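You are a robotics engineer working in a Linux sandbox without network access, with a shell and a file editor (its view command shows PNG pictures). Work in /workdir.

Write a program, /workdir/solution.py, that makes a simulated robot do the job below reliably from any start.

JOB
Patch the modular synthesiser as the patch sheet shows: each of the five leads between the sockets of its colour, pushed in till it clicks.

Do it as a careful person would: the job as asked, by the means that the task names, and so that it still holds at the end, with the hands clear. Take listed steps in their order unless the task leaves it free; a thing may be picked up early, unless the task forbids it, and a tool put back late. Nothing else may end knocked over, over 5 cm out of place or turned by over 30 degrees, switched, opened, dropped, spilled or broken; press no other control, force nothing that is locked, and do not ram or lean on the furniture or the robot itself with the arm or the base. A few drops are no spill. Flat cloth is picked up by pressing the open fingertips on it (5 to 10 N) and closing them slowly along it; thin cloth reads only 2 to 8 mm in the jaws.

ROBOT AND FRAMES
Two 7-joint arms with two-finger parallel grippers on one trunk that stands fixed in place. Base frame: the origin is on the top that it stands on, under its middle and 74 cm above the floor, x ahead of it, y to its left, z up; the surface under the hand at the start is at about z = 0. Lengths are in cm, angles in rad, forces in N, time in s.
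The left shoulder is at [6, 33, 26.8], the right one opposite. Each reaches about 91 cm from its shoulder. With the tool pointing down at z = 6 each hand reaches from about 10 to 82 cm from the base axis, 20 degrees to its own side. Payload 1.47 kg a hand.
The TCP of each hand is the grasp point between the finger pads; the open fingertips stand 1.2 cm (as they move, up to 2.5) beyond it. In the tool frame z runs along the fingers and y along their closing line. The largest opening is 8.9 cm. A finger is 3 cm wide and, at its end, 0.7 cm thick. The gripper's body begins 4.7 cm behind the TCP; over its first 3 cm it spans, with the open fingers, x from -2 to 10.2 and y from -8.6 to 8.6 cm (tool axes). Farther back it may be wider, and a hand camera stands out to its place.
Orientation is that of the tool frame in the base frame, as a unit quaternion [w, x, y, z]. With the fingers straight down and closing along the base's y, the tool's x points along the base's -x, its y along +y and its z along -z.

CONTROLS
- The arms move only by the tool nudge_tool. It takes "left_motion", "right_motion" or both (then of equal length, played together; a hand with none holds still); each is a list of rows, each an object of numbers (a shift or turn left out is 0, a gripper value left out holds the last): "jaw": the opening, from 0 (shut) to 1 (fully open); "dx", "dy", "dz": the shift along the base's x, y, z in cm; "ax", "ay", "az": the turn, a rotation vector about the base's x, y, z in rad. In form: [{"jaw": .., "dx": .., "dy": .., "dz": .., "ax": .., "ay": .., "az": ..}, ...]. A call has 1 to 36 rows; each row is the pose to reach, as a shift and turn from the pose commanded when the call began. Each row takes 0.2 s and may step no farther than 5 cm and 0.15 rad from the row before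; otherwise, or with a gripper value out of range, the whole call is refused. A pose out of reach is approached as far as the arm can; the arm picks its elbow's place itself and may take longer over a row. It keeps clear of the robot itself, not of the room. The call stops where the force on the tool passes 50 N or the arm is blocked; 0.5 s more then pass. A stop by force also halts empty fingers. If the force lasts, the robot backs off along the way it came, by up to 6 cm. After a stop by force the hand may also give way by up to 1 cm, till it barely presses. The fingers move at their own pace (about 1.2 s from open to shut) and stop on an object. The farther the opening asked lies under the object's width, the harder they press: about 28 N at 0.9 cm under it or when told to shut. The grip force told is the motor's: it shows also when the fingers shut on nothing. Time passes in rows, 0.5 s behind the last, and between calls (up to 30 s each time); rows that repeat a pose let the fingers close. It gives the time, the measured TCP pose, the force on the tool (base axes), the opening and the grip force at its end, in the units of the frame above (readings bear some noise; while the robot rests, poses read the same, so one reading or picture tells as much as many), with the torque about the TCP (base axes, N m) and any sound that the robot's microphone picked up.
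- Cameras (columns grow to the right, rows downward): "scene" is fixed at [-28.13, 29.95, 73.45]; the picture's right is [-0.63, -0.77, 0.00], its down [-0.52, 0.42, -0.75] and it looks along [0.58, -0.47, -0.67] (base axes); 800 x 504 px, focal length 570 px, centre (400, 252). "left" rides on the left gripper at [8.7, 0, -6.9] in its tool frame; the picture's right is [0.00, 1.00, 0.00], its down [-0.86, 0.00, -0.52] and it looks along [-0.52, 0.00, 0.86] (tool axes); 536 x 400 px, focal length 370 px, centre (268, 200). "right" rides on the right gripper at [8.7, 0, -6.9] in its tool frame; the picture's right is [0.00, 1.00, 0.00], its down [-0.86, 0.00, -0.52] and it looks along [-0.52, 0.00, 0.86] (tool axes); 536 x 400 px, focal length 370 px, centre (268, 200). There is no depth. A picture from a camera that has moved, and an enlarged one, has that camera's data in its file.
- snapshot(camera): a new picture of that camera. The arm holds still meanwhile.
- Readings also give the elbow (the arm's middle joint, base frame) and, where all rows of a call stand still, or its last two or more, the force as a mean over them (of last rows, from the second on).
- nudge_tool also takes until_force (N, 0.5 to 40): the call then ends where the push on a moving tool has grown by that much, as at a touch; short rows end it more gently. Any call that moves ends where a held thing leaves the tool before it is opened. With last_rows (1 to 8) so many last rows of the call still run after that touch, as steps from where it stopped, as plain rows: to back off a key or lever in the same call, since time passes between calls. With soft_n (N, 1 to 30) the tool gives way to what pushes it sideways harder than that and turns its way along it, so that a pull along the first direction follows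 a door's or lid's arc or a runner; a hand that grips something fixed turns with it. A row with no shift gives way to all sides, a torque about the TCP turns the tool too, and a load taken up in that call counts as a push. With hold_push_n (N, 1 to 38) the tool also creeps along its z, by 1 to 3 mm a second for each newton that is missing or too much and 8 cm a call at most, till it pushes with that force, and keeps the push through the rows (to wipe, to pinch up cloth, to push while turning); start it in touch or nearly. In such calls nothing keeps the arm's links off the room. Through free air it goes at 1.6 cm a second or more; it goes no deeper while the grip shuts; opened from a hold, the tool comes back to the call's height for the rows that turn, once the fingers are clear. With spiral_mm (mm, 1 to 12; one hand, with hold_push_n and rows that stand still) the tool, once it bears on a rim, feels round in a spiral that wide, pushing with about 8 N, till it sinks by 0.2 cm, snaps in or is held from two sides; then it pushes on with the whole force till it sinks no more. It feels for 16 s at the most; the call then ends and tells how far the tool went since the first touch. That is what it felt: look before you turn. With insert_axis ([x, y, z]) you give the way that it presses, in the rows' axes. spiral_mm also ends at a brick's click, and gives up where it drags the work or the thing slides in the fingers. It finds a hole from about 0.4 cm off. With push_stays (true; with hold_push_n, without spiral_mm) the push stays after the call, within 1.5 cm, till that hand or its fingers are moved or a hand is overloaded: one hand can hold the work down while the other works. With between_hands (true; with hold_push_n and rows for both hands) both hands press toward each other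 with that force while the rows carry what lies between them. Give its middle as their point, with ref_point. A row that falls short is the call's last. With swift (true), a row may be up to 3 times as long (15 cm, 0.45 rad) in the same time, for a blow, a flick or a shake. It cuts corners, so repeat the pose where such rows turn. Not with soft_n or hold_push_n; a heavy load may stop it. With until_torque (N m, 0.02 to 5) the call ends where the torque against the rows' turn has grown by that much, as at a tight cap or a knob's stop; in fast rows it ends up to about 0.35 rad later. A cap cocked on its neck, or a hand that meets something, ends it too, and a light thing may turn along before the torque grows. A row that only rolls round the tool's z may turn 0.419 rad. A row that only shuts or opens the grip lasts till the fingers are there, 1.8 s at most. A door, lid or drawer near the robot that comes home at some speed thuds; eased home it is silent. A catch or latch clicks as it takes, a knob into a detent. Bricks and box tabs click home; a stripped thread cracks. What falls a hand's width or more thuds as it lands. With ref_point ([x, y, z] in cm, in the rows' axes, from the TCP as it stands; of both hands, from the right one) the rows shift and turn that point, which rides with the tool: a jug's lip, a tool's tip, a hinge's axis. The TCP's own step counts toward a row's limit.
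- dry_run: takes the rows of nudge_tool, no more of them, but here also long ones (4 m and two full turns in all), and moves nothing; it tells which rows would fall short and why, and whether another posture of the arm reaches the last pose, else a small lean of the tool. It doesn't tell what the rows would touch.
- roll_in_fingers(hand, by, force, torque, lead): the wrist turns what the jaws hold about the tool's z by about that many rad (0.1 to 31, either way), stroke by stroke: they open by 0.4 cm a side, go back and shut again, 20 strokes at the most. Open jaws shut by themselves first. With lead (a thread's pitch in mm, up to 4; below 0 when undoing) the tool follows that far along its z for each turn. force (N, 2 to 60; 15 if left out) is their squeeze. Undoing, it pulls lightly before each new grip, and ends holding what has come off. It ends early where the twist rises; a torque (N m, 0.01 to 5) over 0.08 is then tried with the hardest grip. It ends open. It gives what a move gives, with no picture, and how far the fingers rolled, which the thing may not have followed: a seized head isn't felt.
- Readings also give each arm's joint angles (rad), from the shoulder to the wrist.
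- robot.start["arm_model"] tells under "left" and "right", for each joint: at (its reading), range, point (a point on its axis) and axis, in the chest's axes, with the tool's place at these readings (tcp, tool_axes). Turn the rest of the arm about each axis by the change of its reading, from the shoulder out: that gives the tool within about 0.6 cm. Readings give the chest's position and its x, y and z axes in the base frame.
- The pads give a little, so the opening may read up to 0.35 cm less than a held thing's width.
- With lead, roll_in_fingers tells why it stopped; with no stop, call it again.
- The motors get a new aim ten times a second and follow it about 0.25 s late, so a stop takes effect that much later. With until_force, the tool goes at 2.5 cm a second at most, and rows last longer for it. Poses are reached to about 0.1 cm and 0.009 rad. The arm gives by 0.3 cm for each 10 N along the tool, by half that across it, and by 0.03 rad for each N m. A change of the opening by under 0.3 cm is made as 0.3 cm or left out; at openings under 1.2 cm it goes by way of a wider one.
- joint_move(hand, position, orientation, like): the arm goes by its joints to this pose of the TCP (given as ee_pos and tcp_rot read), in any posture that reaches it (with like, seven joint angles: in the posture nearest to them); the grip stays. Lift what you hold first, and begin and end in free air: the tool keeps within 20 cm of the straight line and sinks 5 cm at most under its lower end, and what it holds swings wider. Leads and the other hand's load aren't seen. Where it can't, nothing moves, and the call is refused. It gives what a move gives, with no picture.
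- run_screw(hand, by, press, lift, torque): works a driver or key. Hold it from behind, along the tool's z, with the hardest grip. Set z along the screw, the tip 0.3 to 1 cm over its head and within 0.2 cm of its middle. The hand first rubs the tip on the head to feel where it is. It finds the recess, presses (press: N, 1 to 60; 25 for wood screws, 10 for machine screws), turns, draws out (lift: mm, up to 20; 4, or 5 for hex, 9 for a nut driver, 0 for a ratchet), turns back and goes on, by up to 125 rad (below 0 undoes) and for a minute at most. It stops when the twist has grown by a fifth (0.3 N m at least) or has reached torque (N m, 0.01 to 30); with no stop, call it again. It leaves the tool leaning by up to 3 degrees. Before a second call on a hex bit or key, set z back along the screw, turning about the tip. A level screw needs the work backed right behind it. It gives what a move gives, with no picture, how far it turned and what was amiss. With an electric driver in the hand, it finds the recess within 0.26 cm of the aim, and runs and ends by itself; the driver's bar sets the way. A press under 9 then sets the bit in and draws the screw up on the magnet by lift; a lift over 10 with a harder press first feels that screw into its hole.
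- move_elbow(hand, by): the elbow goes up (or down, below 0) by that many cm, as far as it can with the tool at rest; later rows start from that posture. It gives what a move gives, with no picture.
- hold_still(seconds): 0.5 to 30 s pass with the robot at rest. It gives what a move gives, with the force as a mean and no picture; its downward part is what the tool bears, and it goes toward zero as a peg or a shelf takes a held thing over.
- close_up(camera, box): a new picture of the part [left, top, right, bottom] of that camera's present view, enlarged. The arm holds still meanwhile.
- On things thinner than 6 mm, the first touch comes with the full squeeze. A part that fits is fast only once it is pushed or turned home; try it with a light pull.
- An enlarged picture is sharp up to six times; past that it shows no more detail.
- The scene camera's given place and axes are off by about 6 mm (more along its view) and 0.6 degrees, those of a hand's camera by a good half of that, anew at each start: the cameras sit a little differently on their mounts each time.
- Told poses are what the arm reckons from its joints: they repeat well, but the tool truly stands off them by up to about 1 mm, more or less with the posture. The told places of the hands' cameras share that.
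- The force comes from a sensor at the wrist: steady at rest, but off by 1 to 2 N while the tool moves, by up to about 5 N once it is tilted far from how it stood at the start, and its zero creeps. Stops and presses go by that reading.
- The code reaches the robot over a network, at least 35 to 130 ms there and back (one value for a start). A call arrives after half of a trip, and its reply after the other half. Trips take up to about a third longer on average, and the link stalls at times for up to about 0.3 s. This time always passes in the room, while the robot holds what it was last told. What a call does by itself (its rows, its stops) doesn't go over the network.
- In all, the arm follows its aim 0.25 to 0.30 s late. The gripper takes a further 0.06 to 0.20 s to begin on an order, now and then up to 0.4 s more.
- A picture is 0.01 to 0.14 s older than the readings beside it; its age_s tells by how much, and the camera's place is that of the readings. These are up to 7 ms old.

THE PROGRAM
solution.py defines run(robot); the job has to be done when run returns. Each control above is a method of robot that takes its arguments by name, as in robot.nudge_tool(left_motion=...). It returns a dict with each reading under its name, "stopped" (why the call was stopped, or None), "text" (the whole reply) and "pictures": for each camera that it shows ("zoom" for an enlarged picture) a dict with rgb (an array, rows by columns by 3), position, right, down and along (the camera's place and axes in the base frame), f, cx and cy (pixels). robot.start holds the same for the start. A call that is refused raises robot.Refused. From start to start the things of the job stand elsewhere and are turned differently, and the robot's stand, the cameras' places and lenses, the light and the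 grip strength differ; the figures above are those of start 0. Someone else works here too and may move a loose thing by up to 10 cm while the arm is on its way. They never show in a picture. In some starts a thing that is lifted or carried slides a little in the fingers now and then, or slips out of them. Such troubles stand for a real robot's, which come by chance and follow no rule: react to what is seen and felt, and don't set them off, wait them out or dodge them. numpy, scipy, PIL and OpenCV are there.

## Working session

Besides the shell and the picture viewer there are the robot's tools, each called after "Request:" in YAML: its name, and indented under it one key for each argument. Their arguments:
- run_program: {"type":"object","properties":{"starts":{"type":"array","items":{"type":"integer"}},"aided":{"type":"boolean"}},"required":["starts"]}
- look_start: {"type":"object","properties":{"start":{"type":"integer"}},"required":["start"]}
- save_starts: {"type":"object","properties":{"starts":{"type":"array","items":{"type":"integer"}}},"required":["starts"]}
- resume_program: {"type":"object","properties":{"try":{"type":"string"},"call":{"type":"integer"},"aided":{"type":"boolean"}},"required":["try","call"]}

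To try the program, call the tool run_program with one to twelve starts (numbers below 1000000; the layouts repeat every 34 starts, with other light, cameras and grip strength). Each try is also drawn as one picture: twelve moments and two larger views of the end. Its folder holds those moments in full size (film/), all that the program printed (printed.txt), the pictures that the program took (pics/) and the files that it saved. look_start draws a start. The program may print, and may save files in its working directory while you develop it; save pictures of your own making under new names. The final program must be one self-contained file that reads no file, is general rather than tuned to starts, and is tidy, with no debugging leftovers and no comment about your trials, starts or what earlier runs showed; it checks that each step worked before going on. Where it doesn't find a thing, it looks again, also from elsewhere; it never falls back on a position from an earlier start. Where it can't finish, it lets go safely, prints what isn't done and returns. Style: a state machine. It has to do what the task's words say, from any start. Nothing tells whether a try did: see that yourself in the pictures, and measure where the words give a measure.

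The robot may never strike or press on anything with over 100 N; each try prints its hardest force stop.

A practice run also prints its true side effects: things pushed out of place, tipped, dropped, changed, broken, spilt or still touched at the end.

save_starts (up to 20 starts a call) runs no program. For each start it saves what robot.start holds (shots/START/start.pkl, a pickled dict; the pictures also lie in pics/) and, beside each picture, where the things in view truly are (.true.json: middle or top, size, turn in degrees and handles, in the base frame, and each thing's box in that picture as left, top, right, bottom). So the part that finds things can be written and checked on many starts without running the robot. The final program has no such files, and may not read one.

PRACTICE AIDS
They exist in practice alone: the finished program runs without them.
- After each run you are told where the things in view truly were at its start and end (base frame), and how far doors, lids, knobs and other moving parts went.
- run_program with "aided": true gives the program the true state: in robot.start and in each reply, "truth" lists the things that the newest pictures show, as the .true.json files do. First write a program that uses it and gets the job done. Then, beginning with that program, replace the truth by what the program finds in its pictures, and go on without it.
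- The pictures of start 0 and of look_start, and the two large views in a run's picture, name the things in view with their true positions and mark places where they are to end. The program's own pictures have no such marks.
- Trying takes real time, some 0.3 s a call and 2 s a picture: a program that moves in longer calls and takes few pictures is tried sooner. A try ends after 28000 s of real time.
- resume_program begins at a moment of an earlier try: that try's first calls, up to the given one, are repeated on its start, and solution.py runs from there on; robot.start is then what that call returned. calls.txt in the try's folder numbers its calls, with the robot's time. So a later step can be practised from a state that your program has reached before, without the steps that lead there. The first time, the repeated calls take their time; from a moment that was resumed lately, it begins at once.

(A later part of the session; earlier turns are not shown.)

```bash
cd /workdir; cat runs/017*/log.txt | cut -c1-220
```

```text
SURVEY #0 t=0 real=0 None None 
   [ 25.43 -10.96   0.  ] -8.242987522848786 {('red', 'green')} {'red': [([32.0, -37.0], 'green'), ([32.0, -33.0],)], 'yellow': [([30.0, 17.0],), ([30.0, 13.0],)], 'green': [([22.0, -44.0],), ([24.0, -48.0],)], 'blue': [
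CHOOSE #47 t=84 real=93 None None 
PICK #47 t=84 real=93 red right (0, 0)
   #50 refine_lying 0.67 [ 32.09 -32.57   0.61] [-1.   -0.06  0.07] err [-0.01 -0.01 -0.06] tilt 94/90
   #52 refine_lying 0.70 [ 32.11 -32.5    0.59] [-1.   -0.02  0.09] err [ 0.01  0.01 -0.09] tilt 95/90
CATCH #59 t=117 real=143 red right 
   #69 plug_in_air 0.72 [ 23.27 -14.11  21.73] [ 0.06 -0.08 -1.  ] err [ 0.01 -0.24  0.03] tilt 6/4
   #71 plug_in_air 0.73 [ 23.3  -14.15  21.71] [ 0.08 -0.1  -0.99] err [ 0.03 -0.26  0.  ] tilt 7/4
INSERT_FIRST #75 t=138 real=178 red right 
   #79 held_plug 0.55 [0.   0.03 3.5 ] [ 0.34 -0.01  0.94] err [ 0.03 -0.01 -0.19] tilt 2/3
   #81 held_plug 0.54 [-0.09  0.02  3.61] [ 0.33 -0.01  0.94] err [-0.04  0.04 -0.12] tilt 0/5
   #83 stopped in row 5 (left hand): it sank and bears again, or is held from two sides; the commanded pose is now th ['heard: snap'] [('left', [27.64, 2.96, 8.09], [-0.1, 0.3, 0.7], 1.16)]
TAKE #87 t=160 real=231 red right 
   #94 plug_in_air 0.78 [27.63 -9.04 23.66] [-0.02 -0.88 -0.47] err [ 0.05 -0.35 -0.11] tilt 62/60
INSERT_SECOND #103 t=184 real=273 red right 
   #107 held_plug 0.53 [-0.13 -0.03  3.15] [0.22 0.01 0.97] err [-0.17 -0.07  0.22] tilt 2/1
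   #109 held_plug 0.56 [-0.16 -0.05  3.19] [0.24 0.01 0.97] err [-0.13 -0.07  0.23] tilt 1/1
   #111 stopped in row 5 (left hand): it sank and bears again, or is held from two sides; the commanded pose is now th ['heard: snap'] [('left', [26.84, -4.08, 7.66], [-0.3, -1.5, 1.1], 1.16)]
CHOOSE #115 t=204 real=306 red right 
PICK #115 t=204 real=306 white left (0, 0)
   #119 refine_lying 0.71 [32.12 32.28  0.43] [-0.93  0.36  0.04] err [ 0.45 -0.25 -0.21] tilt 92/90
   refine_lying none
CHOOSE #124 t=217 real=321 white left 
PICK #124 t=217 real=321 white left (0, 0)
   #127 refine_lying 0.73 [32.08 32.28  0.41] [-0.93  0.36  0.04] err [ 0.42 -0.25 -0.22] tilt 92/90
   refine_lying none
CHOOSE #132 t=224 real=330 white left 
PICK #132 t=224 real=330 white left (0, 0)
   #135 refine_lying 0.68 [32.1  32.29  0.45] [-0.93  0.37  0.04] err [ 0.43 -0.24 -0.18] tilt 92/90
   refine_lying none
CHOOSE #140 t=231 real=338 white left 
PICK #140 t=231 real=338 white left (0, 0)
   #143 refine_lying 0.73 [32.09 32.28  0.38] [-0.93  0.37  0.02] err [ 0.42 -0.25 -0.24] tilt 91/90
   refine_lying none
CHOOSE #148 t=238 real=346 white left 
PICK #148 t=238 real=347 white left (0, 0)
   #151 refine_lying 0.70 [32.08 32.31  0.41] [-0.93  0.37  0.03] err [ 0.42 -0.22 -0.22] tilt 92/90
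   refine_lying none
CHOOSE #156 t=246 real=354 white left 
PICK #156 t=246 real=355 white left (0, 0)
   #159 refine_lying 0.70 [32.11 32.3   0.46] [-0.93  0.37  0.06] err [ 0.44 -0.23 -0.19] tilt 93/90
   refine_lying none
CHOOSE #164 t=253 real=363 white left 
PICK #164 t=253 real=363 white left (0, 0)
   #167 refine_lying 0.74 [32.12 32.29  0.32] [-0.93  0.37  0.03] err [ 0.46 -0.24 -0.3 ] tilt 91/90
   refine_lying none
CHOOSE #172 t=260 real=372 white left 
PICK #172 t=260 real=372 white left (0, 0)
   #175 refine_lying 0.71 [32.11 32.28  0.39] [-0.93  0.37  0.03] err [ 0.45 -0.25 -0.24] tilt 92/90
   refine_lying none
CHOOSE #180 t=268 real=382 white left 
PICK #180 t=268 real=382 white left (0, 0)
   #183 refine_lying 0.72 [32.11 32.3   0.47] [-0.93  0.37  0.06] err [ 0.44 -0.23 -0.18] tilt 93/90
   refine_lying none
CHOOSE #188 t=275 real=391 white left 
PICK #188 t=275 real=391 white left (0, 0)
   #191 refine_lying 0.71 [32.11 32.29  0.45] [-0.93  0.37  0.04] err [ 0.44 -0.24 -0.19] tilt 92/90
   refine_lying none
CHOOSE #196 t=282 real=399 white left 
PICK #196 t=282 real=399 white left (0, 0)
   #199 refine_lying 0.72 [32.1  32.3   0.38] [-0.93  0.37  0.02] err [ 0.44 -0.23 -0.24] tilt 91/90
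   refine_lying none
CHOOSE #204 t=289 real=408 white left 
PICK #204 t=289 real=408 white left (0, 0)
   #207 refine_lying 0.72 [32.09 32.28  0.46] [-0.93  0.37  0.03] err [ 0.43 -0.25 -0.17] tilt 92/90
   refine_lying none
CHOOSE #212 t=296 real=416 white left 
PICK #212 t=296 real=417 white left (0, 0)
   #215 refine_lying 0.73 [32.13 32.29  0.36] [-0.93  0.37  0.02] err [ 0.47 -0.24 -0.26] tilt 91/90
   refine_lying none
CHOOSE #220 t=303 real=426 white left 
PICK #220 t=303 real=426 white left (0, 0)
   #223 refine_lying 0.68 [32.11 32.29  0.36] [-0.93  0.37  0.03] err [ 0.45 -0.24 -0.27] tilt 92/90
   refine_lying none
CHOOSE #228 t=310 real=434 white left 
PICK #228 t=310 real=435 white left (0, 0)
   #231 refine_lying 0.72 [32.09 32.28  0.5 ] [-0.93  0.37  0.05] err [ 0.43 -0.25 -0.15] tilt 93/90
   refine_lying none
CHOOSE #236 t=317 real=445 white left 
PICK #236 t=317 real=445 white left (0, 0)
   #239 refine_lying 0.67 [32.12 32.3   0.5 ] [-0.93  0.37  0.08] err [ 0.45 -0.23 -0.17] tilt 95/90
   refine_lying none
CHOOSE #244 t=324 real=455 white left 
PICK #244 t=324 real=455 white left (0, 0)
   #247 refine_lying 0.72 [32.1  32.29  0.38] [-0.93  0.37  0.04] err [ 0.44 -0.24 -0.26] tilt 93/90
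   refine_lying none
CHOOSE #252 t=332 real=464 white left 
PICK #252 t=332 real=464 white left (0, 0)
   #255 refine_lying 0.72 [32.13 32.28  0.39] [-0.93  0.36  0.08] err [ 0.47 -0.24 -0.28] tilt 94/90
   refine_lying none
CHOOSE #260 t=338 real=473 white left 
PICK #260 t=338 real=473 white left (0, 0)
   #263 refine_lying 0.68 [32.11 32.3   0.41] [-0.93  0.37  0.04] err [ 0.45 -0.23 -0.23] tilt 92/90
   refine_lying none
CHOOSE #268 t=345 real=482 white left 
PICK #268 t=345 real=482 white left (0, 0)
   #271 refine_lying 0.67 [32.11 32.29  0.38] [-0.93  0.37  0.03] err [ 0.44 -0.24 -0.25] tilt 92/90
   refine_lying none
CHOOSE #276 t=352 real=490 white left 
PICK #276 t=352 real=490 white left (0, 0)
   #279 refine_lying 0.72 [32.14 32.29  0.35] [-0.93  0.36  0.02] err [ 0.48 -0.24 -0.27] tilt 91/90
   refine_lying none
CHOOSE #284 t=360 real=499 white left 
PICK #284 t=360 real=499 white left (0, 0)
   #287 refine_lying 0.72 [32.09 32.27  0.4 ] [-0.93  0.36  0.01] err [ 0.43 -0.25 -0.21] tilt 90/90
   refine_lying none
CHOOSE #292 t=367 real=507 white left 
PICK #292 t=367 real=507 white left (0, 0)
   #295 refine_lying 0.71 [32.11 32.28  0.39] [-0.93  0.37  0.02] err [ 0.44 -0.25 -0.22] tilt 91/90
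   refine_lying none
CHOOSE #300 t=374 real=516 white left 
PICK #300 t=374 real=516 white left (0, 0)
   #303 refine_lying 0.75 [32.14 32.3   0.34] [-0.93  0.37  0.07] err [ 0.48 -0.23 -0.33] tilt 94/90
   refine_lying none
CHOOSE #308 t=381 real=525 white left 
PICK #308 t=381 real=525 white left (0, 0)
   #311 refine_lying 0.71 [32.08 32.3   0.48] [-0.93  0.37  0.04] err [ 0.41 -0.23 -0.16] tilt 92/90
   refine_lying none
CHOOSE #316 t=388 real=534 white left 
PICK #316 t=388 real=534 white left (0, 0)
   #319 refine_lying 0.72 [32.11 32.29  0.38] [-0.93  0.36  0.04] err [ 0.45 -0.24 -0.25] tilt 92/90
   refine_lying none
CHOOSE #324 t=395 real=542 white left 
PICK #324 t=395 real=542 white left (0, 0)
   #327 refine_lying 0.72 [32.11 32.29  0.4 ] [-0.93  0.37  0.03] err [ 0.44 -0.24 -0.23] tilt 91/90
   refine_lying none
CHOOSE #332 t=402 real=551 white left 
PICK #332 t=402 real=551 white left (0, 0)
   #335 refine_lying 0.70 [32.12 32.3   0.38] [-0.93  0.37  0.02] err [ 0.46 -0.23 -0.23] tilt 91/90
   refine_lying none
CHOOSE #340 t=409 real=562 white left 
PICK #340 t=409 real=563 white left (0, 0)
   #343 refine_lying 0.71 [32.09 32.3   0.42] [-0.93  0.37  0.02] err [ 0.42 -0.23 -0.2 ] tilt 91/90
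   refine_lying none
CHOOSE #348 t=416 real=572 white left 
PICK #348 t=416 real=572 white left (0, 0)
   #351 refine_lying 0.71 [32.11 32.31  0.43] [-0.93  0.37  0.04] err [ 0.45 -0.23 -0.21] tilt 92/90
   refine_lying none
CHOOSE #356 t=423 real=582 white left 
PICK #356 t=423 real=582 white left (0, 0)
   #359 refine_lying 0.68 [32.11 32.28  0.45] [-0.93  0.37  0.05] err [ 0.44 -0.25 -0.19] tilt 93/90
   refine_lying none
CHOOSE #364 t=430 real=592 white left 
PICK #364 t=430 real=592 white left (0, 0)
   #367 refine_lying 0.73 [32.12 32.3   0.34] [-0.93  0.37  0.03] err [ 0.46 -0.24 -0.28] tilt 92/90
   refine_lying none
CHOOSE #372 t=437 real=602 white left 
PICK #372 t=437 real=602 white left (0, 0)
   #375 refine_lying 0.71 [32.11 32.3   0.36] [-0.93  0.37  0.03] err [ 0.45 -0.23 -0.26] tilt 91/90
   refine_lying none
CHOOSE #380 t=444 real=611 white left 
PICK #380 t=444 real=612 white left (0, 0)
   #383 refine_lying 0.72 [32.13 32.3   0.44] [-0.93  0.37  0.04] err [ 0.47 -0.23 -0.2 ] tilt 93/90
   refine_lying none
CHOOSE #388 t=451 real=621 white left 
PICK #388 t=451 real=621 white left (0, 0)
   #391 refine_lying 0.66 [32.1  32.3   0.46] [-0.93  0.37  0.05] err [ 0.43 -0.23 -0.18] tilt 93/90
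   refine_lying none
CHOOSE #396 t=458 real=631 white left 
PICK #396 t=458 real=631 white left (0, 0)
   #399 refine_lying 0.71 [32.12 32.29  0.38] [-0.93  0.37  0.03] err [ 0.46 -0.24 -0.25] tilt 92/90
   refine_lying none
CHOOSE #404 t=465 real=639 white left 
PICK #404 t=465 real=639 white left (0, 0)
   #407 refine_lying 0.72 [32.11 32.3   0.44] [-0.93  0.37  0.03] err [ 0.45 -0.23 -0.19] tilt 92/90
   refine_lying none
CHOOSE #412 t=472 real=648 white left 
PICK #412 t=472 real=648 white left (0, 0)
   #415 refine_lying 0.73 [32.1  32.28  0.46] [-0.93  0.37  0.03] err [ 0.44 -0.25 -0.17] tilt 92/90
   refine_lying none
CHOOSE #420 t=479 real=656 white left 
PICK #420 t=479 real=657 white left (0, 0)
   #423 refine_lying 0.71 [32.11 32.31  0.41] [-0.93  0.37  0.04] err [ 0.44 -0.22 -0.23] tilt 92/90
   refine_lying none
CHOOSE #428 t=486 real=664 white left 
PICK #428 t=486 real=665 white left (0, 0)
   #431 refine_lying 0.71 [32.11 32.3   0.44] [-0.93  0.37  0.03] err [ 0.44 -0.23 -0.19] tilt 92/90
   refine_lying none
CHOOSE #436 t=494 real=673 white left 
PICK #436 t=494 real=673 white left (0, 0)
   #439 refine_lying 0.70 [32.13 32.28  0.37] [-0.93  0.37  0.06] err [ 0.47 -0.25 -0.28] tilt 93/90
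   refine_lying none
CHOOSE #444 t=500 real=680 white left 
PICK #444 t=500 real=681 white left (0, 0)
   #447 refine_lying 0.67 [32.13 32.29  0.37] [-0.93  0.37  0.03] err [ 0.47 -0.24 -0.26] tilt 92/90
   refine_lying none
CHOOSE #452 t=508 real=689 white left 
PICK #452 t=508 real=689 white left (0, 0)
   #455 refine_lying 0.70 [32.1  32.29  0.44] [-0.93  0.37  0.03] err [ 0.44 -0.24 -0.19] tilt 92/90
   refine_lying none
CHOOSE #460 t=514 real=697 white left 
PICK #460 t=514 real=697 white left (0, 0)
   #463 refine_lying 0.73 [32.11 32.28  0.39] [-0.93  0.37  0.04] err [ 0.45 -0.25 -0.25] tilt 92/90
   refine_lying none
CHOOSE #468 t=522 real=705 white left 
PICK #468 t=522 real=705 white left (0, 0)
   #471 refine_lying 0.71 [32.1  32.3   0.48] [-0.93  0.37  0.05] err [ 0.44 -0.23 -0.16] tilt 93/90
   refine_lying none
CHOOSE #476 t=528 real=713 white left 
PICK #476 t=528 real=713 white left (0, 0)
   #479 refine_lying 0.68 [32.1  32.28  0.49] [-0.93  0.37  0.07] err [ 0.44 -0.25 -0.17] tilt 94/90
   refine_lying none
CHOOSE #484 t=535 real=722 white left 
PICK #484 t=535 real=722 white left (0, 0)
   #487 refine_lying 0.68 [32.11 32.3   0.51] [-0.93  0.37  0.08] err [ 0.44 -0.23 -0.17] tilt 95/90
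   refine_lying none
CHOOSE #492 t=542 real=730 white left 
PICK #492 t=542 real=730 white left (0, 0)
   #495 refine_lying 0.73 [32.09 32.3   0.45] [-0.93  0.37  0.05] err [ 0.42 -0.23 -0.2 ] tilt 93/90
   refine_lying none
CHOOSE #500 t=549 real=738 white left 
PICK #500 t=549 real=738 white left (0, 0)
   #503 refine_lying 0.74 [32.12 32.29  0.41] [-0.93  0.37  0.03] err [ 0.45 -0.24 -0.22] tilt 92/90
   refine_lying none
CHOOSE #508 t=556 real=748 white left 
PICK #508 t=556 real=748 white left (0, 0)
   #511 refine_lying 0.71 [32.1  32.28  0.42] [-0.93  0.36  0.04] err [ 0.44 -0.25 -0.22] tilt 92/90
   refine_lying none
CHOOSE #516 t=563 real=757 white left 
PICK #516 t=563 real=757 white left (0, 0)
   #519 refine_lying 0.69 [32.12 32.29  0.46] [-0.93  0.37  0.07] err [ 0.46 -0.24 -0.2 ] tilt 94/90
   refine_lying none
CHOOSE #524 t=570 real=767 white left 
PICK #524 t=570 real=767 white left (0, 0)
   #527 refine_lying 0.71 [32.11 32.31  0.41] [-0.93  0.37  0.05] err [ 0.44 -0.22 -0.23] tilt 93/90
   refine_lying none
CHOOSE #532 t=577 real=777 white left 
PICK #532 t=577 real=777 white left (0, 0)
   #535 refine_lying 0.73 [32.11 32.3   0.38] [-0.93  0.37  0.02] err [ 0.45 -0.23 -0.24] tilt 91/90
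   refine_lying none
CHOOSE #540 t=585 real=787 white left 
PICK #540 t=585 real=787 white left (0, 0)
   #543 refine_lying 0.73 [32.09 32.29  0.44] [-0.93  0.37  0.04] err [ 0.42 -0.24 -0.2 ] tilt 92/90
   refine_lying none
CHOOSE #548 t=592 real=797 white left 
PICK #548 t=592 real=797 white left (0, 0)
   #551 refine_lying 0.72 [32.13 32.27  0.37] [-0.93  0.37  0.04] err [ 0.46 -0.26 -0.26] tilt 92/90
   refine_lying none
CHOOSE #556 t=599 real=807 white left 
PICK #556 t=599 real=807 white left (0, 0)
   #559 refine_lying 0.70 [32.09 32.28  0.46] [-0.93  0.37  0.06] err [ 0.42 -0.25 -0.19] tilt 93/90
   refine_lying none
CHOOSE #564 t=606 real=818 white left 
PICK #564 t=606 real=818 white left (0, 0)
   #567 refine_lying 0.71 [32.09 32.31  0.45] [-0.93  0.37  0.03] err [ 0.43 -0.22 -0.18] tilt 92/90
   refine_lying none
CHOOSE #572 t=613 real=828 white left 
PICK #572 t=613 real=829 white left (0, 0)
   #575 refine_lying 0.72 [32.1  32.3   0.42] [-0.93  0.37  0.02] err [ 0.44 -0.23 -0.2 ] tilt 91/90
   refine_lying none
CHOOSE #580 t=620 real=839 white left 
PICK #580 t=620 real=839 white left (0, 0)
   #583 refine_lying 0.72 [32.12 32.31  0.4 ] [-0.93  0.37  0.04] err [ 0.46 -0.22 -0.24] tilt 92/90
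   refine_lying none
CHOOSE #588 t=628 real=853 white left 
PICK #588 t=628 real=853 white left (0, 0)
   #591 refine_lying 0.72 [32.09 32.29  0.5 ] [-0.93  0.37  0.06] err [ 0.42 -0.24 -0.16] tilt 94/90
   refine_lying none
CHOOSE #596 t=635 real=865 white left 
PICK #596 t=635 real=865 white left (0, 0)
   #599 refine_lying 0.72 [32.11 32.28  0.42] [-0.93  0.37  0.05] err [ 0.45 -0.25 -0.22] tilt 93/90
   refine_lying none
CHOOSE #604 t=642 real=874 white left 
PICK #604 t=642 real=875 white left (0, 0)
   #607 refine_lying 0.71 [32.1  32.27  0.35] [-0.93  0.36  0.  ] err [ 0.44 -0.26 -0.26] tilt 90/90
   refine_lying none
CHOOSE #612 t=649 real=884 white left 
PICK #612 t=649 real=884 white left (0, 0)
   #615 refine_lying 0.69 [32.09 32.27  0.37] [-0.93  0.37  0.04] err [ 0.43 -0.26 -0.26] tilt 92/90
   refine_lying none
CHOOSE #620 t=656 real=894 white left 
PICK #620 t=656 real=895 white left (0, 0)
   #623 refine_lying 0.66 [32.11 32.29  0.48] [-0.93  0.37  0.07] err [ 0.44 -0.24 -0.18] tilt 94/90
   refine_lying none
CHOOSE #628 t=663 real=903 white left 
PICK #628 t=663 real=903 white left (0, 0)
   #631 refine_lying 0.73 [32.1  32.31  0.33] [-0.93  0.37  0.01] err [ 0.44 -0.22 -0.27] tilt 90/90
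< truncated lines 280-9158 >
... t=16813 real=27089 white left (0, 0)
   #18391 refine_lying 0.71 [32.14 32.28  0.43] [-0.93  0.37  0.07] err [ 0.47 -0.25 -0.23] tilt 94/90
   refine_lying none
CHOOSE #18396 t=16820 real=27102 white left 
PICK #18396 t=16820 real=27102 white left (0, 0)
   #18399 refine_lying 0.71 [32.11 32.28  0.46] [-0.93  0.37  0.05] err [ 0.44 -0.25 -0.18] tilt 93/90
   refine_lying none
CHOOSE #18404 t=16827 real=27116 white left 
PICK #18404 t=16827 real=27116 white left (0, 0)
   #18407 refine_lying 0.67 [32.11 32.27  0.37] [-0.93  0.37  0.05] err [ 0.45 -0.26 -0.28] tilt 93/90
   refine_lying none
CHOOSE #18412 t=16834 real=27129 white left 
PICK #18412 t=16834 real=27129 white left (0, 0)
   #18415 refine_lying 0.69 [32.08 32.29  0.33] [-0.93  0.37  0.01] err [ 0.41 -0.25 -0.28] tilt 90/90
   refine_lying none
CHOOSE #18420 t=16841 real=27142 white left 
PICK #18420 t=16841 real=27142 white left (0, 0)
   #18423 refine_lying 0.69 [32.11 32.28  0.4 ] [-0.93  0.37  0.05] err [ 0.45 -0.25 -0.24] tilt 93/90
   refine_lying none
CHOOSE #18428 t=16848 real=27156 white left 
PICK #18428 t=16848 real=27156 white left (0, 0)
   #18431 refine_lying 0.69 [32.1  32.28  0.39] [-0.93  0.37  0.04] err [ 0.44 -0.25 -0.24] tilt 92/90
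   refine_lying none
CHOOSE #18436 t=16855 real=27169 white left 
PICK #18436 t=16855 real=27169 white left (0, 0)
   #18439 refine_lying 0.68 [32.09 32.29  0.41] [-0.93  0.37  0.02] err [ 0.43 -0.24 -0.21] tilt 91/90
   refine_lying none
CHOOSE #18444 t=16862 real=27182 white left 
PICK #18444 t=16862 real=27182 white left (0, 0)
   #18447 refine_lying 0.73 [32.11 32.32  0.36] [-0.93  0.37  0.02] err [ 0.45 -0.21 -0.26] tilt 91/90
   refine_lying none
CHOOSE #18452 t=16869 real=27194 white left 
PICK #18452 t=16869 real=27195 white left (0, 0)
   #18455 refine_lying 0.73 [32.1  32.28  0.38] [-0.93  0.37  0.03] err [ 0.44 -0.25 -0.24] tilt 91/90
   refine_lying none
CHOOSE #18460 t=16876 real=27207 white left 
PICK #18460 t=16876 real=27207 white left (0, 0)
   #18463 refine_lying 0.71 [32.13 32.28  0.31] [-0.93  0.37  0.06] err [ 0.46 -0.25 -0.35] tilt 94/90
   refine_lying none
CHOOSE #18468 t=16884 real=27219 white left 
PICK #18468 t=16884 real=27220 white left (0, 0)
   #18471 refine_lying 0.71 [32.1  32.28  0.37] [-0.93  0.37  0.  ] err [ 0.43 -0.25 -0.23] tilt 90/90
   refine_lying none
CHOOSE #18476 t=16891 real=27232 white left 
PICK #18476 t=16891 real=27232 white left (0, 0)
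   #18479 refine_lying 0.71 [32.11 32.29  0.42] [-0.93  0.37  0.06] err [ 0.45 -0.24 -0.23] tilt 93/90
   refine_lying none
CHOOSE #18484 t=16898 real=27244 white left 
PICK #18484 t=16898 real=27245 white left (0, 0)
   #18487 refine_lying 0.72 [32.12 32.27  0.29] [-0.93  0.37 -0.02] err [ 0.46 -0.26 -0.29] tilt 89/90
   refine_lying none
CHOOSE #18492 t=16905 real=27258 white left 
PICK #18492 t=16905 real=27258 white left (0, 0)
   #18495 refine_lying 0.72 [32.1  32.3   0.38] [-0.93  0.37  0.04] err [ 0.44 -0.23 -0.25] tilt 92/90
   refine_lying none
CHOOSE #18500 t=16912 real=27269 white left 
PICK #18500 t=16912 real=27269 white left (0, 0)
   #18503 refine_lying 0.72 [32.1  32.28  0.43] [-0.93  0.37  0.06] err [ 0.43 -0.25 -0.22] tilt 94/90
   refine_lying none
CHOOSE #18508 t=16919 real=27281 white left 
PICK #18508 t=16919 real=27282 white left (0, 0)
   #18511 refine_lying 0.72 [32.13 32.28  0.36] [-0.93  0.37  0.03] err [ 0.47 -0.25 -0.28] tilt 92/90
   refine_lying none
CHOOSE #18516 t=16926 real=27295 white left 
PICK #18516 t=16926 real=27295 white left (0, 0)
   #18519 refine_lying 0.73 [32.13 32.28  0.37] [-0.93  0.37  0.07] err [ 0.46 -0.25 -0.3 ] tilt 94/90
   refine_lying none
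CHOOSE #18524 t=16933 real=27308 white left 
PICK #18524 t=16933 real=27309 white left (0, 0)
   #18527 refine_lying 0.72 [32.11 32.28  0.39] [-0.93  0.37  0.04] err [ 0.45 -0.25 -0.25] tilt 92/90
   refine_lying none
CHOOSE #18532 t=16941 real=27323 white left 
PICK #18532 t=16941 real=27324 white left (0, 0)
   #18535 refine_lying 0.72 [32.09 32.3   0.4 ] [-0.93  0.37  0.03] err [ 0.43 -0.23 -0.23] tilt 92/90
   refine_lying none
CHOOSE #18540 t=16948 real=27337 white left 
PICK #18540 t=16948 real=27338 white left (0, 0)
   #18543 refine_lying 0.68 [32.11 32.29  0.45] [-0.93  0.37  0.07] err [ 0.45 -0.24 -0.21] tilt 94/90
   refine_lying none
CHOOSE #18548 t=16956 real=27352 white left 
PICK #18548 t=16956 real=27352 white left (0, 0)
   #18551 refine_lying 0.72 [32.09 32.3   0.49] [-0.93  0.37  0.06] err [ 0.43 -0.23 -0.16] tilt 93/90
   refine_lying none
CHOOSE #18556 t=16963 real=27365 white left 
PICK #18556 t=16963 real=27365 white left (0, 0)
   #18559 refine_lying 0.74 [32.12 32.29  0.41] [-0.93  0.37  0.04] err [ 0.46 -0.24 -0.22] tilt 92/90
   refine_lying none
CHOOSE #18564 t=16971 real=27377 white left 
PICK #18564 t=16971 real=27378 white left (0, 0)
   #18567 refine_lying 0.71 [32.13 32.29  0.34] [-0.93  0.37  0.01] err [ 0.46 -0.24 -0.27] tilt 91/90
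   refine_lying none
CHOOSE #18572 t=16978 real=27391 white left 
PICK #18572 t=16978 real=27391 white left (0, 0)
   #18575 refine_lying 0.71 [32.1  32.3   0.42] [-0.93  0.37  0.05] err [ 0.44 -0.23 -0.22] tilt 93/90
   refine_lying none
CHOOSE #18580 t=16985 real=27402 white left 
PICK #18580 t=16985 real=27403 white left (0, 0)
   #18583 refine_lying 0.72 [32.11 32.27  0.34] [-0.93  0.37  0.02] err [ 0.45 -0.26 -0.27] tilt 91/90
   refine_lying none
CHOOSE #18588 t=16993 real=27416 white left 
PICK #18588 t=16993 real=27416 white left (0, 0)
   #18591 refine_lying 0.72 [32.13 32.28  0.34] [-0.93  0.37  0.03] err [ 0.47 -0.25 -0.29] tilt 92/90
   refine_lying none
CHOOSE #18596 t=17000 real=27426 white left 
PICK #18596 t=17000 real=27426 white left (0, 0)
   #18599 refine_lying 0.70 [32.11 32.28  0.36] [-0.93  0.37  0.03] err [ 0.45 -0.25 -0.26] tilt 92/90
   refine_lying none
CHOOSE #18604 t=17007 real=27438 white left 
PICK #18604 t=17007 real=27438 white left (0, 0)
   #18607 refine_lying 0.71 [32.1  32.3   0.42] [-0.93  0.37  0.03] err [ 0.44 -0.23 -0.21] tilt 92/90
   refine_lying none
CHOOSE #18612 t=17015 real=27451 white left 
PICK #18612 t=17015 real=27451 white left (0, 0)
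   #18615 refine_lying 0.72 [32.14 32.26  0.32] [-0.93  0.37  0.04] err [ 0.47 -0.27 -0.32] tilt 92/90
   refine_lying none
CHOOSE #18620 t=17022 real=27464 white left 
PICK #18620 t=17022 real=27464 white left (0, 0)
   #18623 refine_lying 0.72 [32.1  32.3   0.42] [-0.93  0.37  0.03] err [ 0.44 -0.23 -0.21] tilt 92/90
   refine_lying none
CHOOSE #18628 t=17030 real=27477 white left 
PICK #18628 t=17030 real=27478 white left (0, 0)
   #18631 refine_lying 0.69 [32.1  32.29  0.34] [-0.93  0.37  0.01] err [ 0.44 -0.24 -0.26] tilt 90/90
   refine_lying none
CHOOSE #18636 t=17037 real=27491 white left 
PICK #18636 t=17037 real=27492 white left (0, 0)
   #18639 refine_lying 0.72 [32.12 32.31  0.39] [-0.93  0.37  0.05] err [ 0.46 -0.22 -0.25] tilt 93/90
   refine_lying none
CHOOSE #18644 t=17044 real=27505 white left 
PICK #18644 t=17044 real=27505 white left (0, 0)
   #18647 refine_lying 0.72 [32.11 32.28  0.34] [-0.93  0.37  0.01] err [ 0.45 -0.25 -0.27] tilt 91/90
   refine_lying none
CHOOSE #18652 t=17052 real=27517 white left 
PICK #18652 t=17052 real=27517 white left (0, 0)
   #18655 refine_lying 0.72 [32.1  32.28  0.42] [-0.93  0.37  0.03] err [ 0.44 -0.25 -0.21] tilt 92/90
   refine_lying none
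CHOOSE #18660 t=17059 real=27530 white left 
PICK #18660 t=17059 real=27531 white left (0, 0)
   #18663 refine_lying 0.69 [32.13 32.29  0.3 ] [-0.93  0.37  0.  ] err [ 0.47 -0.24 -0.3 ] tilt 90/90
   refine_lying none
CHOOSE #18668 t=17066 real=27545 white left 
PICK #18668 t=17066 real=27545 white left (0, 0)
   #18671 refine_lying 0.72 [32.13 32.29  0.35] [-0.93  0.37  0.03] err [ 0.47 -0.24 -0.28] tilt 92/90
   refine_lying none
CHOOSE #18676 t=17074 real=27557 white left 
PICK #18676 t=17074 real=27557 white left (0, 0)
   #18679 refine_lying 0.71 [32.12 32.3   0.37] [-0.93  0.37  0.01] err [ 0.45 -0.23 -0.24] tilt 91/90
   refine_lying none
CHOOSE #18684 t=17081 real=27570 white left 
PICK #18684 t=17081 real=27571 white left (0, 0)
   #18687 refine_lying 0.73 [32.09 32.31  0.44] [-0.93  0.37  0.02] err [ 0.43 -0.22 -0.19] tilt 91/90
   refine_lying none
CHOOSE #18692 t=17088 real=27584 white left 
PICK #18692 t=17088 real=27584 white left (0, 0)
   #18695 refine_lying 0.71 [32.11 32.3   0.36] [-0.93  0.37  0.01] err [ 0.44 -0.24 -0.25] tilt 90/90
   refine_lying none
CHOOSE #18700 t=17096 real=27596 white left 
PICK #18700 t=17096 real=27597 white left (0, 0)
   #18703 refine_lying 0.71 [32.09 32.28  0.46] [-0.93  0.37  0.05] err [ 0.43 -0.25 -0.18] tilt 93/90
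   refine_lying none
CHOOSE #18708 t=17103 real=27609 white left 
PICK #18708 t=17103 real=27609 white left (0, 0)
   #18711 refine_lying 0.67 [32.13 32.29  0.38] [-0.93  0.37  0.03] err [ 0.47 -0.24 -0.25] tilt 92/90
   refine_lying none
CHOOSE #18716 t=17110 real=27622 white left 
PICK #18716 t=17110 real=27622 white left (0, 0)
   #18719 refine_lying 0.70 [32.12 32.28  0.46] [-0.93  0.37  0.06] err [ 0.46 -0.25 -0.19] tilt 94/90
   refine_lying none
CHOOSE #18724 t=17118 real=27636 white left 
PICK #18724 t=17118 real=27636 white left (0, 0)
   #18727 refine_lying 0.73 [32.12 32.27  0.41] [-0.93  0.37  0.04] err [ 0.45 -0.26 -0.23] tilt 93/90
   refine_lying none
CHOOSE #18732 t=17125 real=27649 white left 
PICK #18732 t=17125 real=27649 white left (0, 0)
   #18735 refine_lying 0.67 [32.09 32.27  0.36] [-0.93  0.37  0.02] err [ 0.43 -0.26 -0.26] tilt 91/90
   refine_lying none
CHOOSE #18740 t=17133 real=27662 white left 
PICK #18740 t=17133 real=27663 white left (0, 0)
   #18743 refine_lying 0.67 [32.1  32.3   0.42] [-0.93  0.37  0.03] err [ 0.43 -0.23 -0.2 ] tilt 92/90
   refine_lying none
CHOOSE #18748 t=17140 real=27676 white left 
PICK #18748 t=17140 real=27677 white left (0, 0)
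   #18751 refine_lying 0.72 [32.08 32.31  0.47] [-0.93  0.37  0.05] err [ 0.41 -0.22 -0.17] tilt 93/90
   refine_lying none
CHOOSE #18756 t=17148 real=27690 white left 
PICK #18756 t=17148 real=27691 white left (0, 0)
   #18759 refine_lying 0.71 [32.11 32.29  0.46] [-0.93  0.37  0.06] err [ 0.44 -0.24 -0.19] tilt 93/90
   refine_lying none
CHOOSE #18764 t=17155 real=27704 white left 
PICK #18764 t=17155 real=27705 white left (0, 0)
   #18767 refine_lying 0.69 [32.13 32.27  0.41] [-0.93  0.37  0.05] err [ 0.46 -0.26 -0.23] tilt 93/90
   refine_lying none
CHOOSE #18772 t=17162 real=27720 white left 
PICK #18772 t=17162 real=27720 white left (0, 0)
   #18775 refine_lying 0.69 [32.11 32.28  0.35] [-0.93  0.37  0.01] err [ 0.44 -0.25 -0.25] tilt 91/90
   refine_lying none
CHOOSE #18780 t=17169 real=27732 white left 
PICK #18780 t=17169 real=27733 white left (0, 0)
   #18783 refine_lying 0.68 [32.09 32.31  0.51] [-0.93  0.37  0.06] err [ 0.43 -0.22 -0.14] tilt 94/90
   refine_lying none
CHOOSE #18788 t=17176 real=27746 white left 
PICK #18788 t=17176 real=27747 white left (0, 0)
   #18791 refine_lying 0.69 [32.12 32.28  0.44] [-0.93  0.37  0.05] err [ 0.46 -0.25 -0.21] tilt 93/90
   refine_lying none
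CHOOSE #18796 t=17184 real=27758 white left 
PICK #18796 t=17184 real=27759 white left (0, 0)
   #18799 refine_lying 0.73 [32.08 32.3   0.47] [-0.93  0.37  0.05] err [ 0.42 -0.23 -0.17] tilt 93/90
   refine_lying none
CHOOSE #18804 t=17191 real=27773 white left 
PICK #18804 t=17191 real=27773 white left (0, 0)
   #18807 refine_lying 0.73 [32.12 32.29  0.4 ] [-0.93  0.37  0.02] err [ 0.45 -0.24 -0.22] tilt 91/90
   refine_lying none
CHOOSE #18812 t=17199 real=27786 white left 
PICK #18812 t=17199 real=27786 white left (0, 0)
   #18815 refine_lying 0.66 [32.1  32.29  0.4 ] [-0.93  0.37  0.03] err [ 0.43 -0.24 -0.23] tilt 92/90
   refine_lying none
CHOOSE #18820 t=17206 real=27799 white left 
PICK #18820 t=17206 real=27799 white left (0, 0)
   #18823 refine_lying 0.69 [32.12 32.29  0.35] [-0.93  0.37  0.01] err [ 0.45 -0.24 -0.27] tilt 91/90
   refine_lying none
CHOOSE #18828 t=17213 real=27812 white left 
PICK #18828 t=17213 real=27812 white left (0, 0)
   #18831 refine_lying 0.72 [32.1  32.29  0.5 ] [-0.93  0.37  0.06] err [ 0.43 -0.24 -0.16] tilt 94/90
   refine_lying none
CHOOSE #18836 t=17221 real=27824 white left 
PICK #18836 t=17221 real=27825 white left (0, 0)
   #18839 refine_lying 0.71 [32.08 32.3   0.38] [-0.93  0.37 -0.  ] err [ 0.42 -0.23 -0.22] tilt 90/90
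   refine_lying none
CHOOSE #18844 t=17228 real=27838 white left 
PICK #18844 t=17228 real=27838 white left (0, 0)
   #18847 refine_lying 0.66 [32.1  32.32  0.43] [-0.93  0.37  0.04] err [ 0.43 -0.21 -0.2 ] tilt 92/90
   refine_lying none
CHOOSE #18852 t=17236 real=27852 white left 
PICK #18852 t=17236 real=27853 white left (0, 0)
   #18855 refine_lying 0.67 [32.07 32.28  0.54] [-0.93  0.37  0.07] err [ 0.41 -0.25 -0.13] tilt 94/90
   refine_lying none
CHOOSE #18860 t=17243 real=27867 white left 
PICK #18860 t=17243 real=27867 white left (0, 0)
   #18863 refine_lying 0.72 [32.13 32.26  0.36] [-0.93  0.37 -0.  ] err [ 0.46 -0.27 -0.24] tilt 90/90
   refine_lying none
CHOOSE #18868 t=17251 real=27881 white left 
PICK #18868 t=17251 real=27881 white left (0, 0)
   #18871 refine_lying 0.71 [32.08 32.3   0.46] [-0.93  0.37  0.02] err [ 0.42 -0.24 -0.16] tilt 91/90
   refine_lying none
CHOOSE #18876 t=17258 real=27893 white left 
PICK #18876 t=17258 real=27893 white left (0, 0)
   #18879 refine_lying 0.70 [32.09 32.29  0.4 ] [-0.93  0.37  0.03] err [ 0.43 -0.24 -0.22] tilt 91/90
   refine_lying none
CHOOSE #18884 t=17265 real=27907 white left 
PICK #18884 t=17265 real=27907 white left (0, 0)
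   #18887 refine_lying 0.70 [32.1  32.29  0.45] [-0.93  0.37  0.04] err [ 0.44 -0.24 -0.18] tilt 93/90
   refine_lying none
CHOOSE #18892 t=17273 real=27920 white left 
PICK #18892 t=17273 real=27920 white left (0, 0)
   #18895 refine_lying 0.70 [32.11 32.29  0.43] [-0.93  0.37  0.03] err [ 0.44 -0.24 -0.2 ] tilt 92/90
   refine_lying none
CHOOSE #18900 t=17280 real=27934 white left 
PICK #18900 t=17280 real=27935 white left (0, 0)
   #18903 refine_lying 0.70 [32.09 32.3   0.49] [-0.93  0.37  0.05] err [ 0.42 -0.23 -0.16] tilt 93/90
   refine_lying none
CHOOSE #18908 t=17287 real=27949 white left 
PICK #18908 t=17287 real=27949 white left (0, 0)
   #18911 refine_lying 0.71 [32.12 32.31  0.36] [-0.93  0.37  0.02] err [ 0.45 -0.22 -0.26] tilt 91/90
   refine_lying none
CHOOSE #18916 t=17295 real=27961 white left 
PICK #18916 t=17295 real=27961 white left (0, 0)
   #18919 refine_lying 0.72 [32.1  32.3   0.37] [-0.93  0.37  0.03] err [ 0.44 -0.23 -0.26] tilt 92/90
   refine_lying none
CHOOSE #18924 t=17302 real=27975 white left 
PICK #18924 t=17302 real=27975 white left (0, 0)
   #18927 refine_lying 0.72 [32.1  32.29  0.45] [-0.93  0.37  0.04] err [ 0.44 -0.24 -0.18] tilt 92/90
   refine_lying none
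CHOOSE #18932 t=17309 real=27988 white left 
PICK #18932 t=17309 real=27989 white left (0, 0)
   #18935 refine_lying 0.69 [32.1  32.3   0.44] [-0.93  0.37  0.04] err [ 0.44 -0.23 -0.19] tilt 92/90
   refine_lying none
```

```bash
cd /workdir && ls && wc -l src/*.py && cat mk.sh dev.py && df -h /workdir | tail -1 && nproc
```

```text
all15.sh
base.py
dev.py
dv.py
e1.py
e2.py
e3.py
e4.py
e5.py
e6.py
e7.py
e8.py
e9.py
kin.py
lay.py
mk.sh
mont.py
pics
runs
shots
solution.py
src
start0
t1.py
t10.py
t11.py
t12.py
t13.py
t14.py
t15.py
t16.py
t2.py
t3.py
t4.py
t5.py
t6.py
t7.py
t8.py
t9.py
tmp
x1.py
x2.py
  220 src/a_geom.py
  264 src/b_motion.py
   69 src/c_view.py
  107 src/d_synth.py
   53 src/e_sheet.py
  207 src/f_plug.py
  144 src/g_eyes.py
  243 src/h_plan.py
  286 src/j_job.py
 1593 total
# usage: mk.sh [python line ...]  -> dev build
cat src/[a-z]_*.py dev.py > solution.py
for l in "$@"; do echo "$l" >> solution.py; done
python -c "import ast;ast.parse(open('solution.py').read())"

# ---- development wrapper
import pickle,time,traceback,os,re
np.set_printoptions(precision=2,suppress=True,linewidth=170)
import sys,types
_m=sys.modules['solmod']=types.ModuleType('solmod')
for _k,_v in list(globals().items()):
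    if isinstance(_v,type) and _v.__module__==Job.__module__ and _k!='Job' or _k=='Job': setattr(_m,_k,_v)
for _k,_v in list(vars(_m).items()):
    if isinstance(_v,type): _v.__module__='solmod'
RESUME=None
SCENES=True
STOP_AFTER=None
_D=dict(n=0,t=0,truth=[],job=None,pic=0)
def say(*a): print(*a,file=_D['log'],flush=True)
_call=Arms.call
def call(s,control,**k):
    _D['n']+=1
    try: r=_call(s,control,**k)
    except Trouble as e: say('   #%d'%_D['n'],e); raise
    _D['t']=r.get('time',_D['t'])
    if r.get('pictures') and 'truth' in r: _D['truth']=r['truth']
    heard=re.findall(r'heard: .*',r['text'])
    if r.get('stopped') or heard or 'hold_push_n' in k:
        h=[h for h in HANDS if h+'_motion' in k]
        say('   #%d'%_D['n'],(r.get('stopped') or '')[:110],heard,[(x,s.pose[x][:3].round(2).tolist(),s.force[x].tolist(),s.width[x]) for x in h])
    _D['last']=r
    return r
Arms.call=call
_look=Eyes.look
def look(s,hand,*a,**k):
    v=_look(s,hand,*a,**k); j=_D['job']; r=_D['last']
    pickle.dump(dict(pictures=r['pictures'],hand=hand,pose=dict(s.arms.pose),width=dict(s.arms.width),mount=s.mounts[hand],cast=s.casts[hand],truth=r.get('truth'),colour=j.colour,state=j.state.name,synth=s.room.synth and (*s.room.synth.origin[:2],s.room.synth.yaw)),open('v%03d_%s_%s.pkl'%(_D['n'],j.state.name.lower(),j.colour),'wb'))
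    return v
Eyes.look=look
def versus(what,colour,p,pose=None):
    if p is None: return say('  ',what,'none')
    T=[t for t in _D['truth'] if t['name']==colour+' mini plug']; q=p if pose is None else p.in_base(pose); txt=''
    if T:
        t=min(T,key=lambda t:np.linalg.norm(t['centre']-q.along(-.9))); e=q.along(-.9)-t['centre']
        txt='err %s tilt %.0f/%d'%(e if pose is None else e@axes_of(pose),np.degrees(np.arccos(-q.axis[2])),t['tilt'])
    say('   #%d %s %.2f'%(_D['n'],what,p.score),p.front,p.axis,txt)
def spy(name,tool=False):
    f=getattr(Eyes,name)
    def g(s,hand,colour,*a,**k):
        r=f(s,hand,colour,*a,**k); versus(name,colour,r[0],s.arms.pose[hand] if tool else None); return r
    setattr(Eyes,name,g)
spy('refine_lying'); spy('plug_in_air'); spy('held_plug',True)
def run(robot):
    _D['log']=open('log.txt','w'); t0=time.time()
    try:
        if RESUME:
            j,_D['n']=pickle.load(open(RESUME,'rb')); j.arms.robot=robot; j.arms._read(robot.start)
        else: j=Job(robot)
        _D['job']=j; steps=0
        while j.state is not State.FINISH and steps!=STOP_AFTER:
            j.arms.robot=None; pickle.dump((j,_D['n']),open('job%03d.pk'%_D['n'],'wb')); j.arms.robot=robot
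            was=j.state; say('%s #%d t=%.0f real=%.0f'%(was.name,_D['n'],_D['t'],time.time()-t0),j.colour,j.holder,j.target[1] if was in(State.PICK,State.CLEAR) else '')
            j.step(); steps+=1
            if was is State.SURVEY: say('  ',j.room.synth.origin,j.room.synth.yaw,j.piles,{c:[(p.front[:2].round().tolist(),*p.neighbours) for p in l] for c,l in j.lying.items()})
            if SCENES and was not in(State.CHOOSE,State.SURVEY): j.arms.call('snapshot',camera='scene')
        say('END',j.seated,_D['t'],time.time()-t0)
    except Exception: say(traceback.format_exc()[-900:]); print('EXC')
/dev/vda        252G   21G   61G  25% /
2
```

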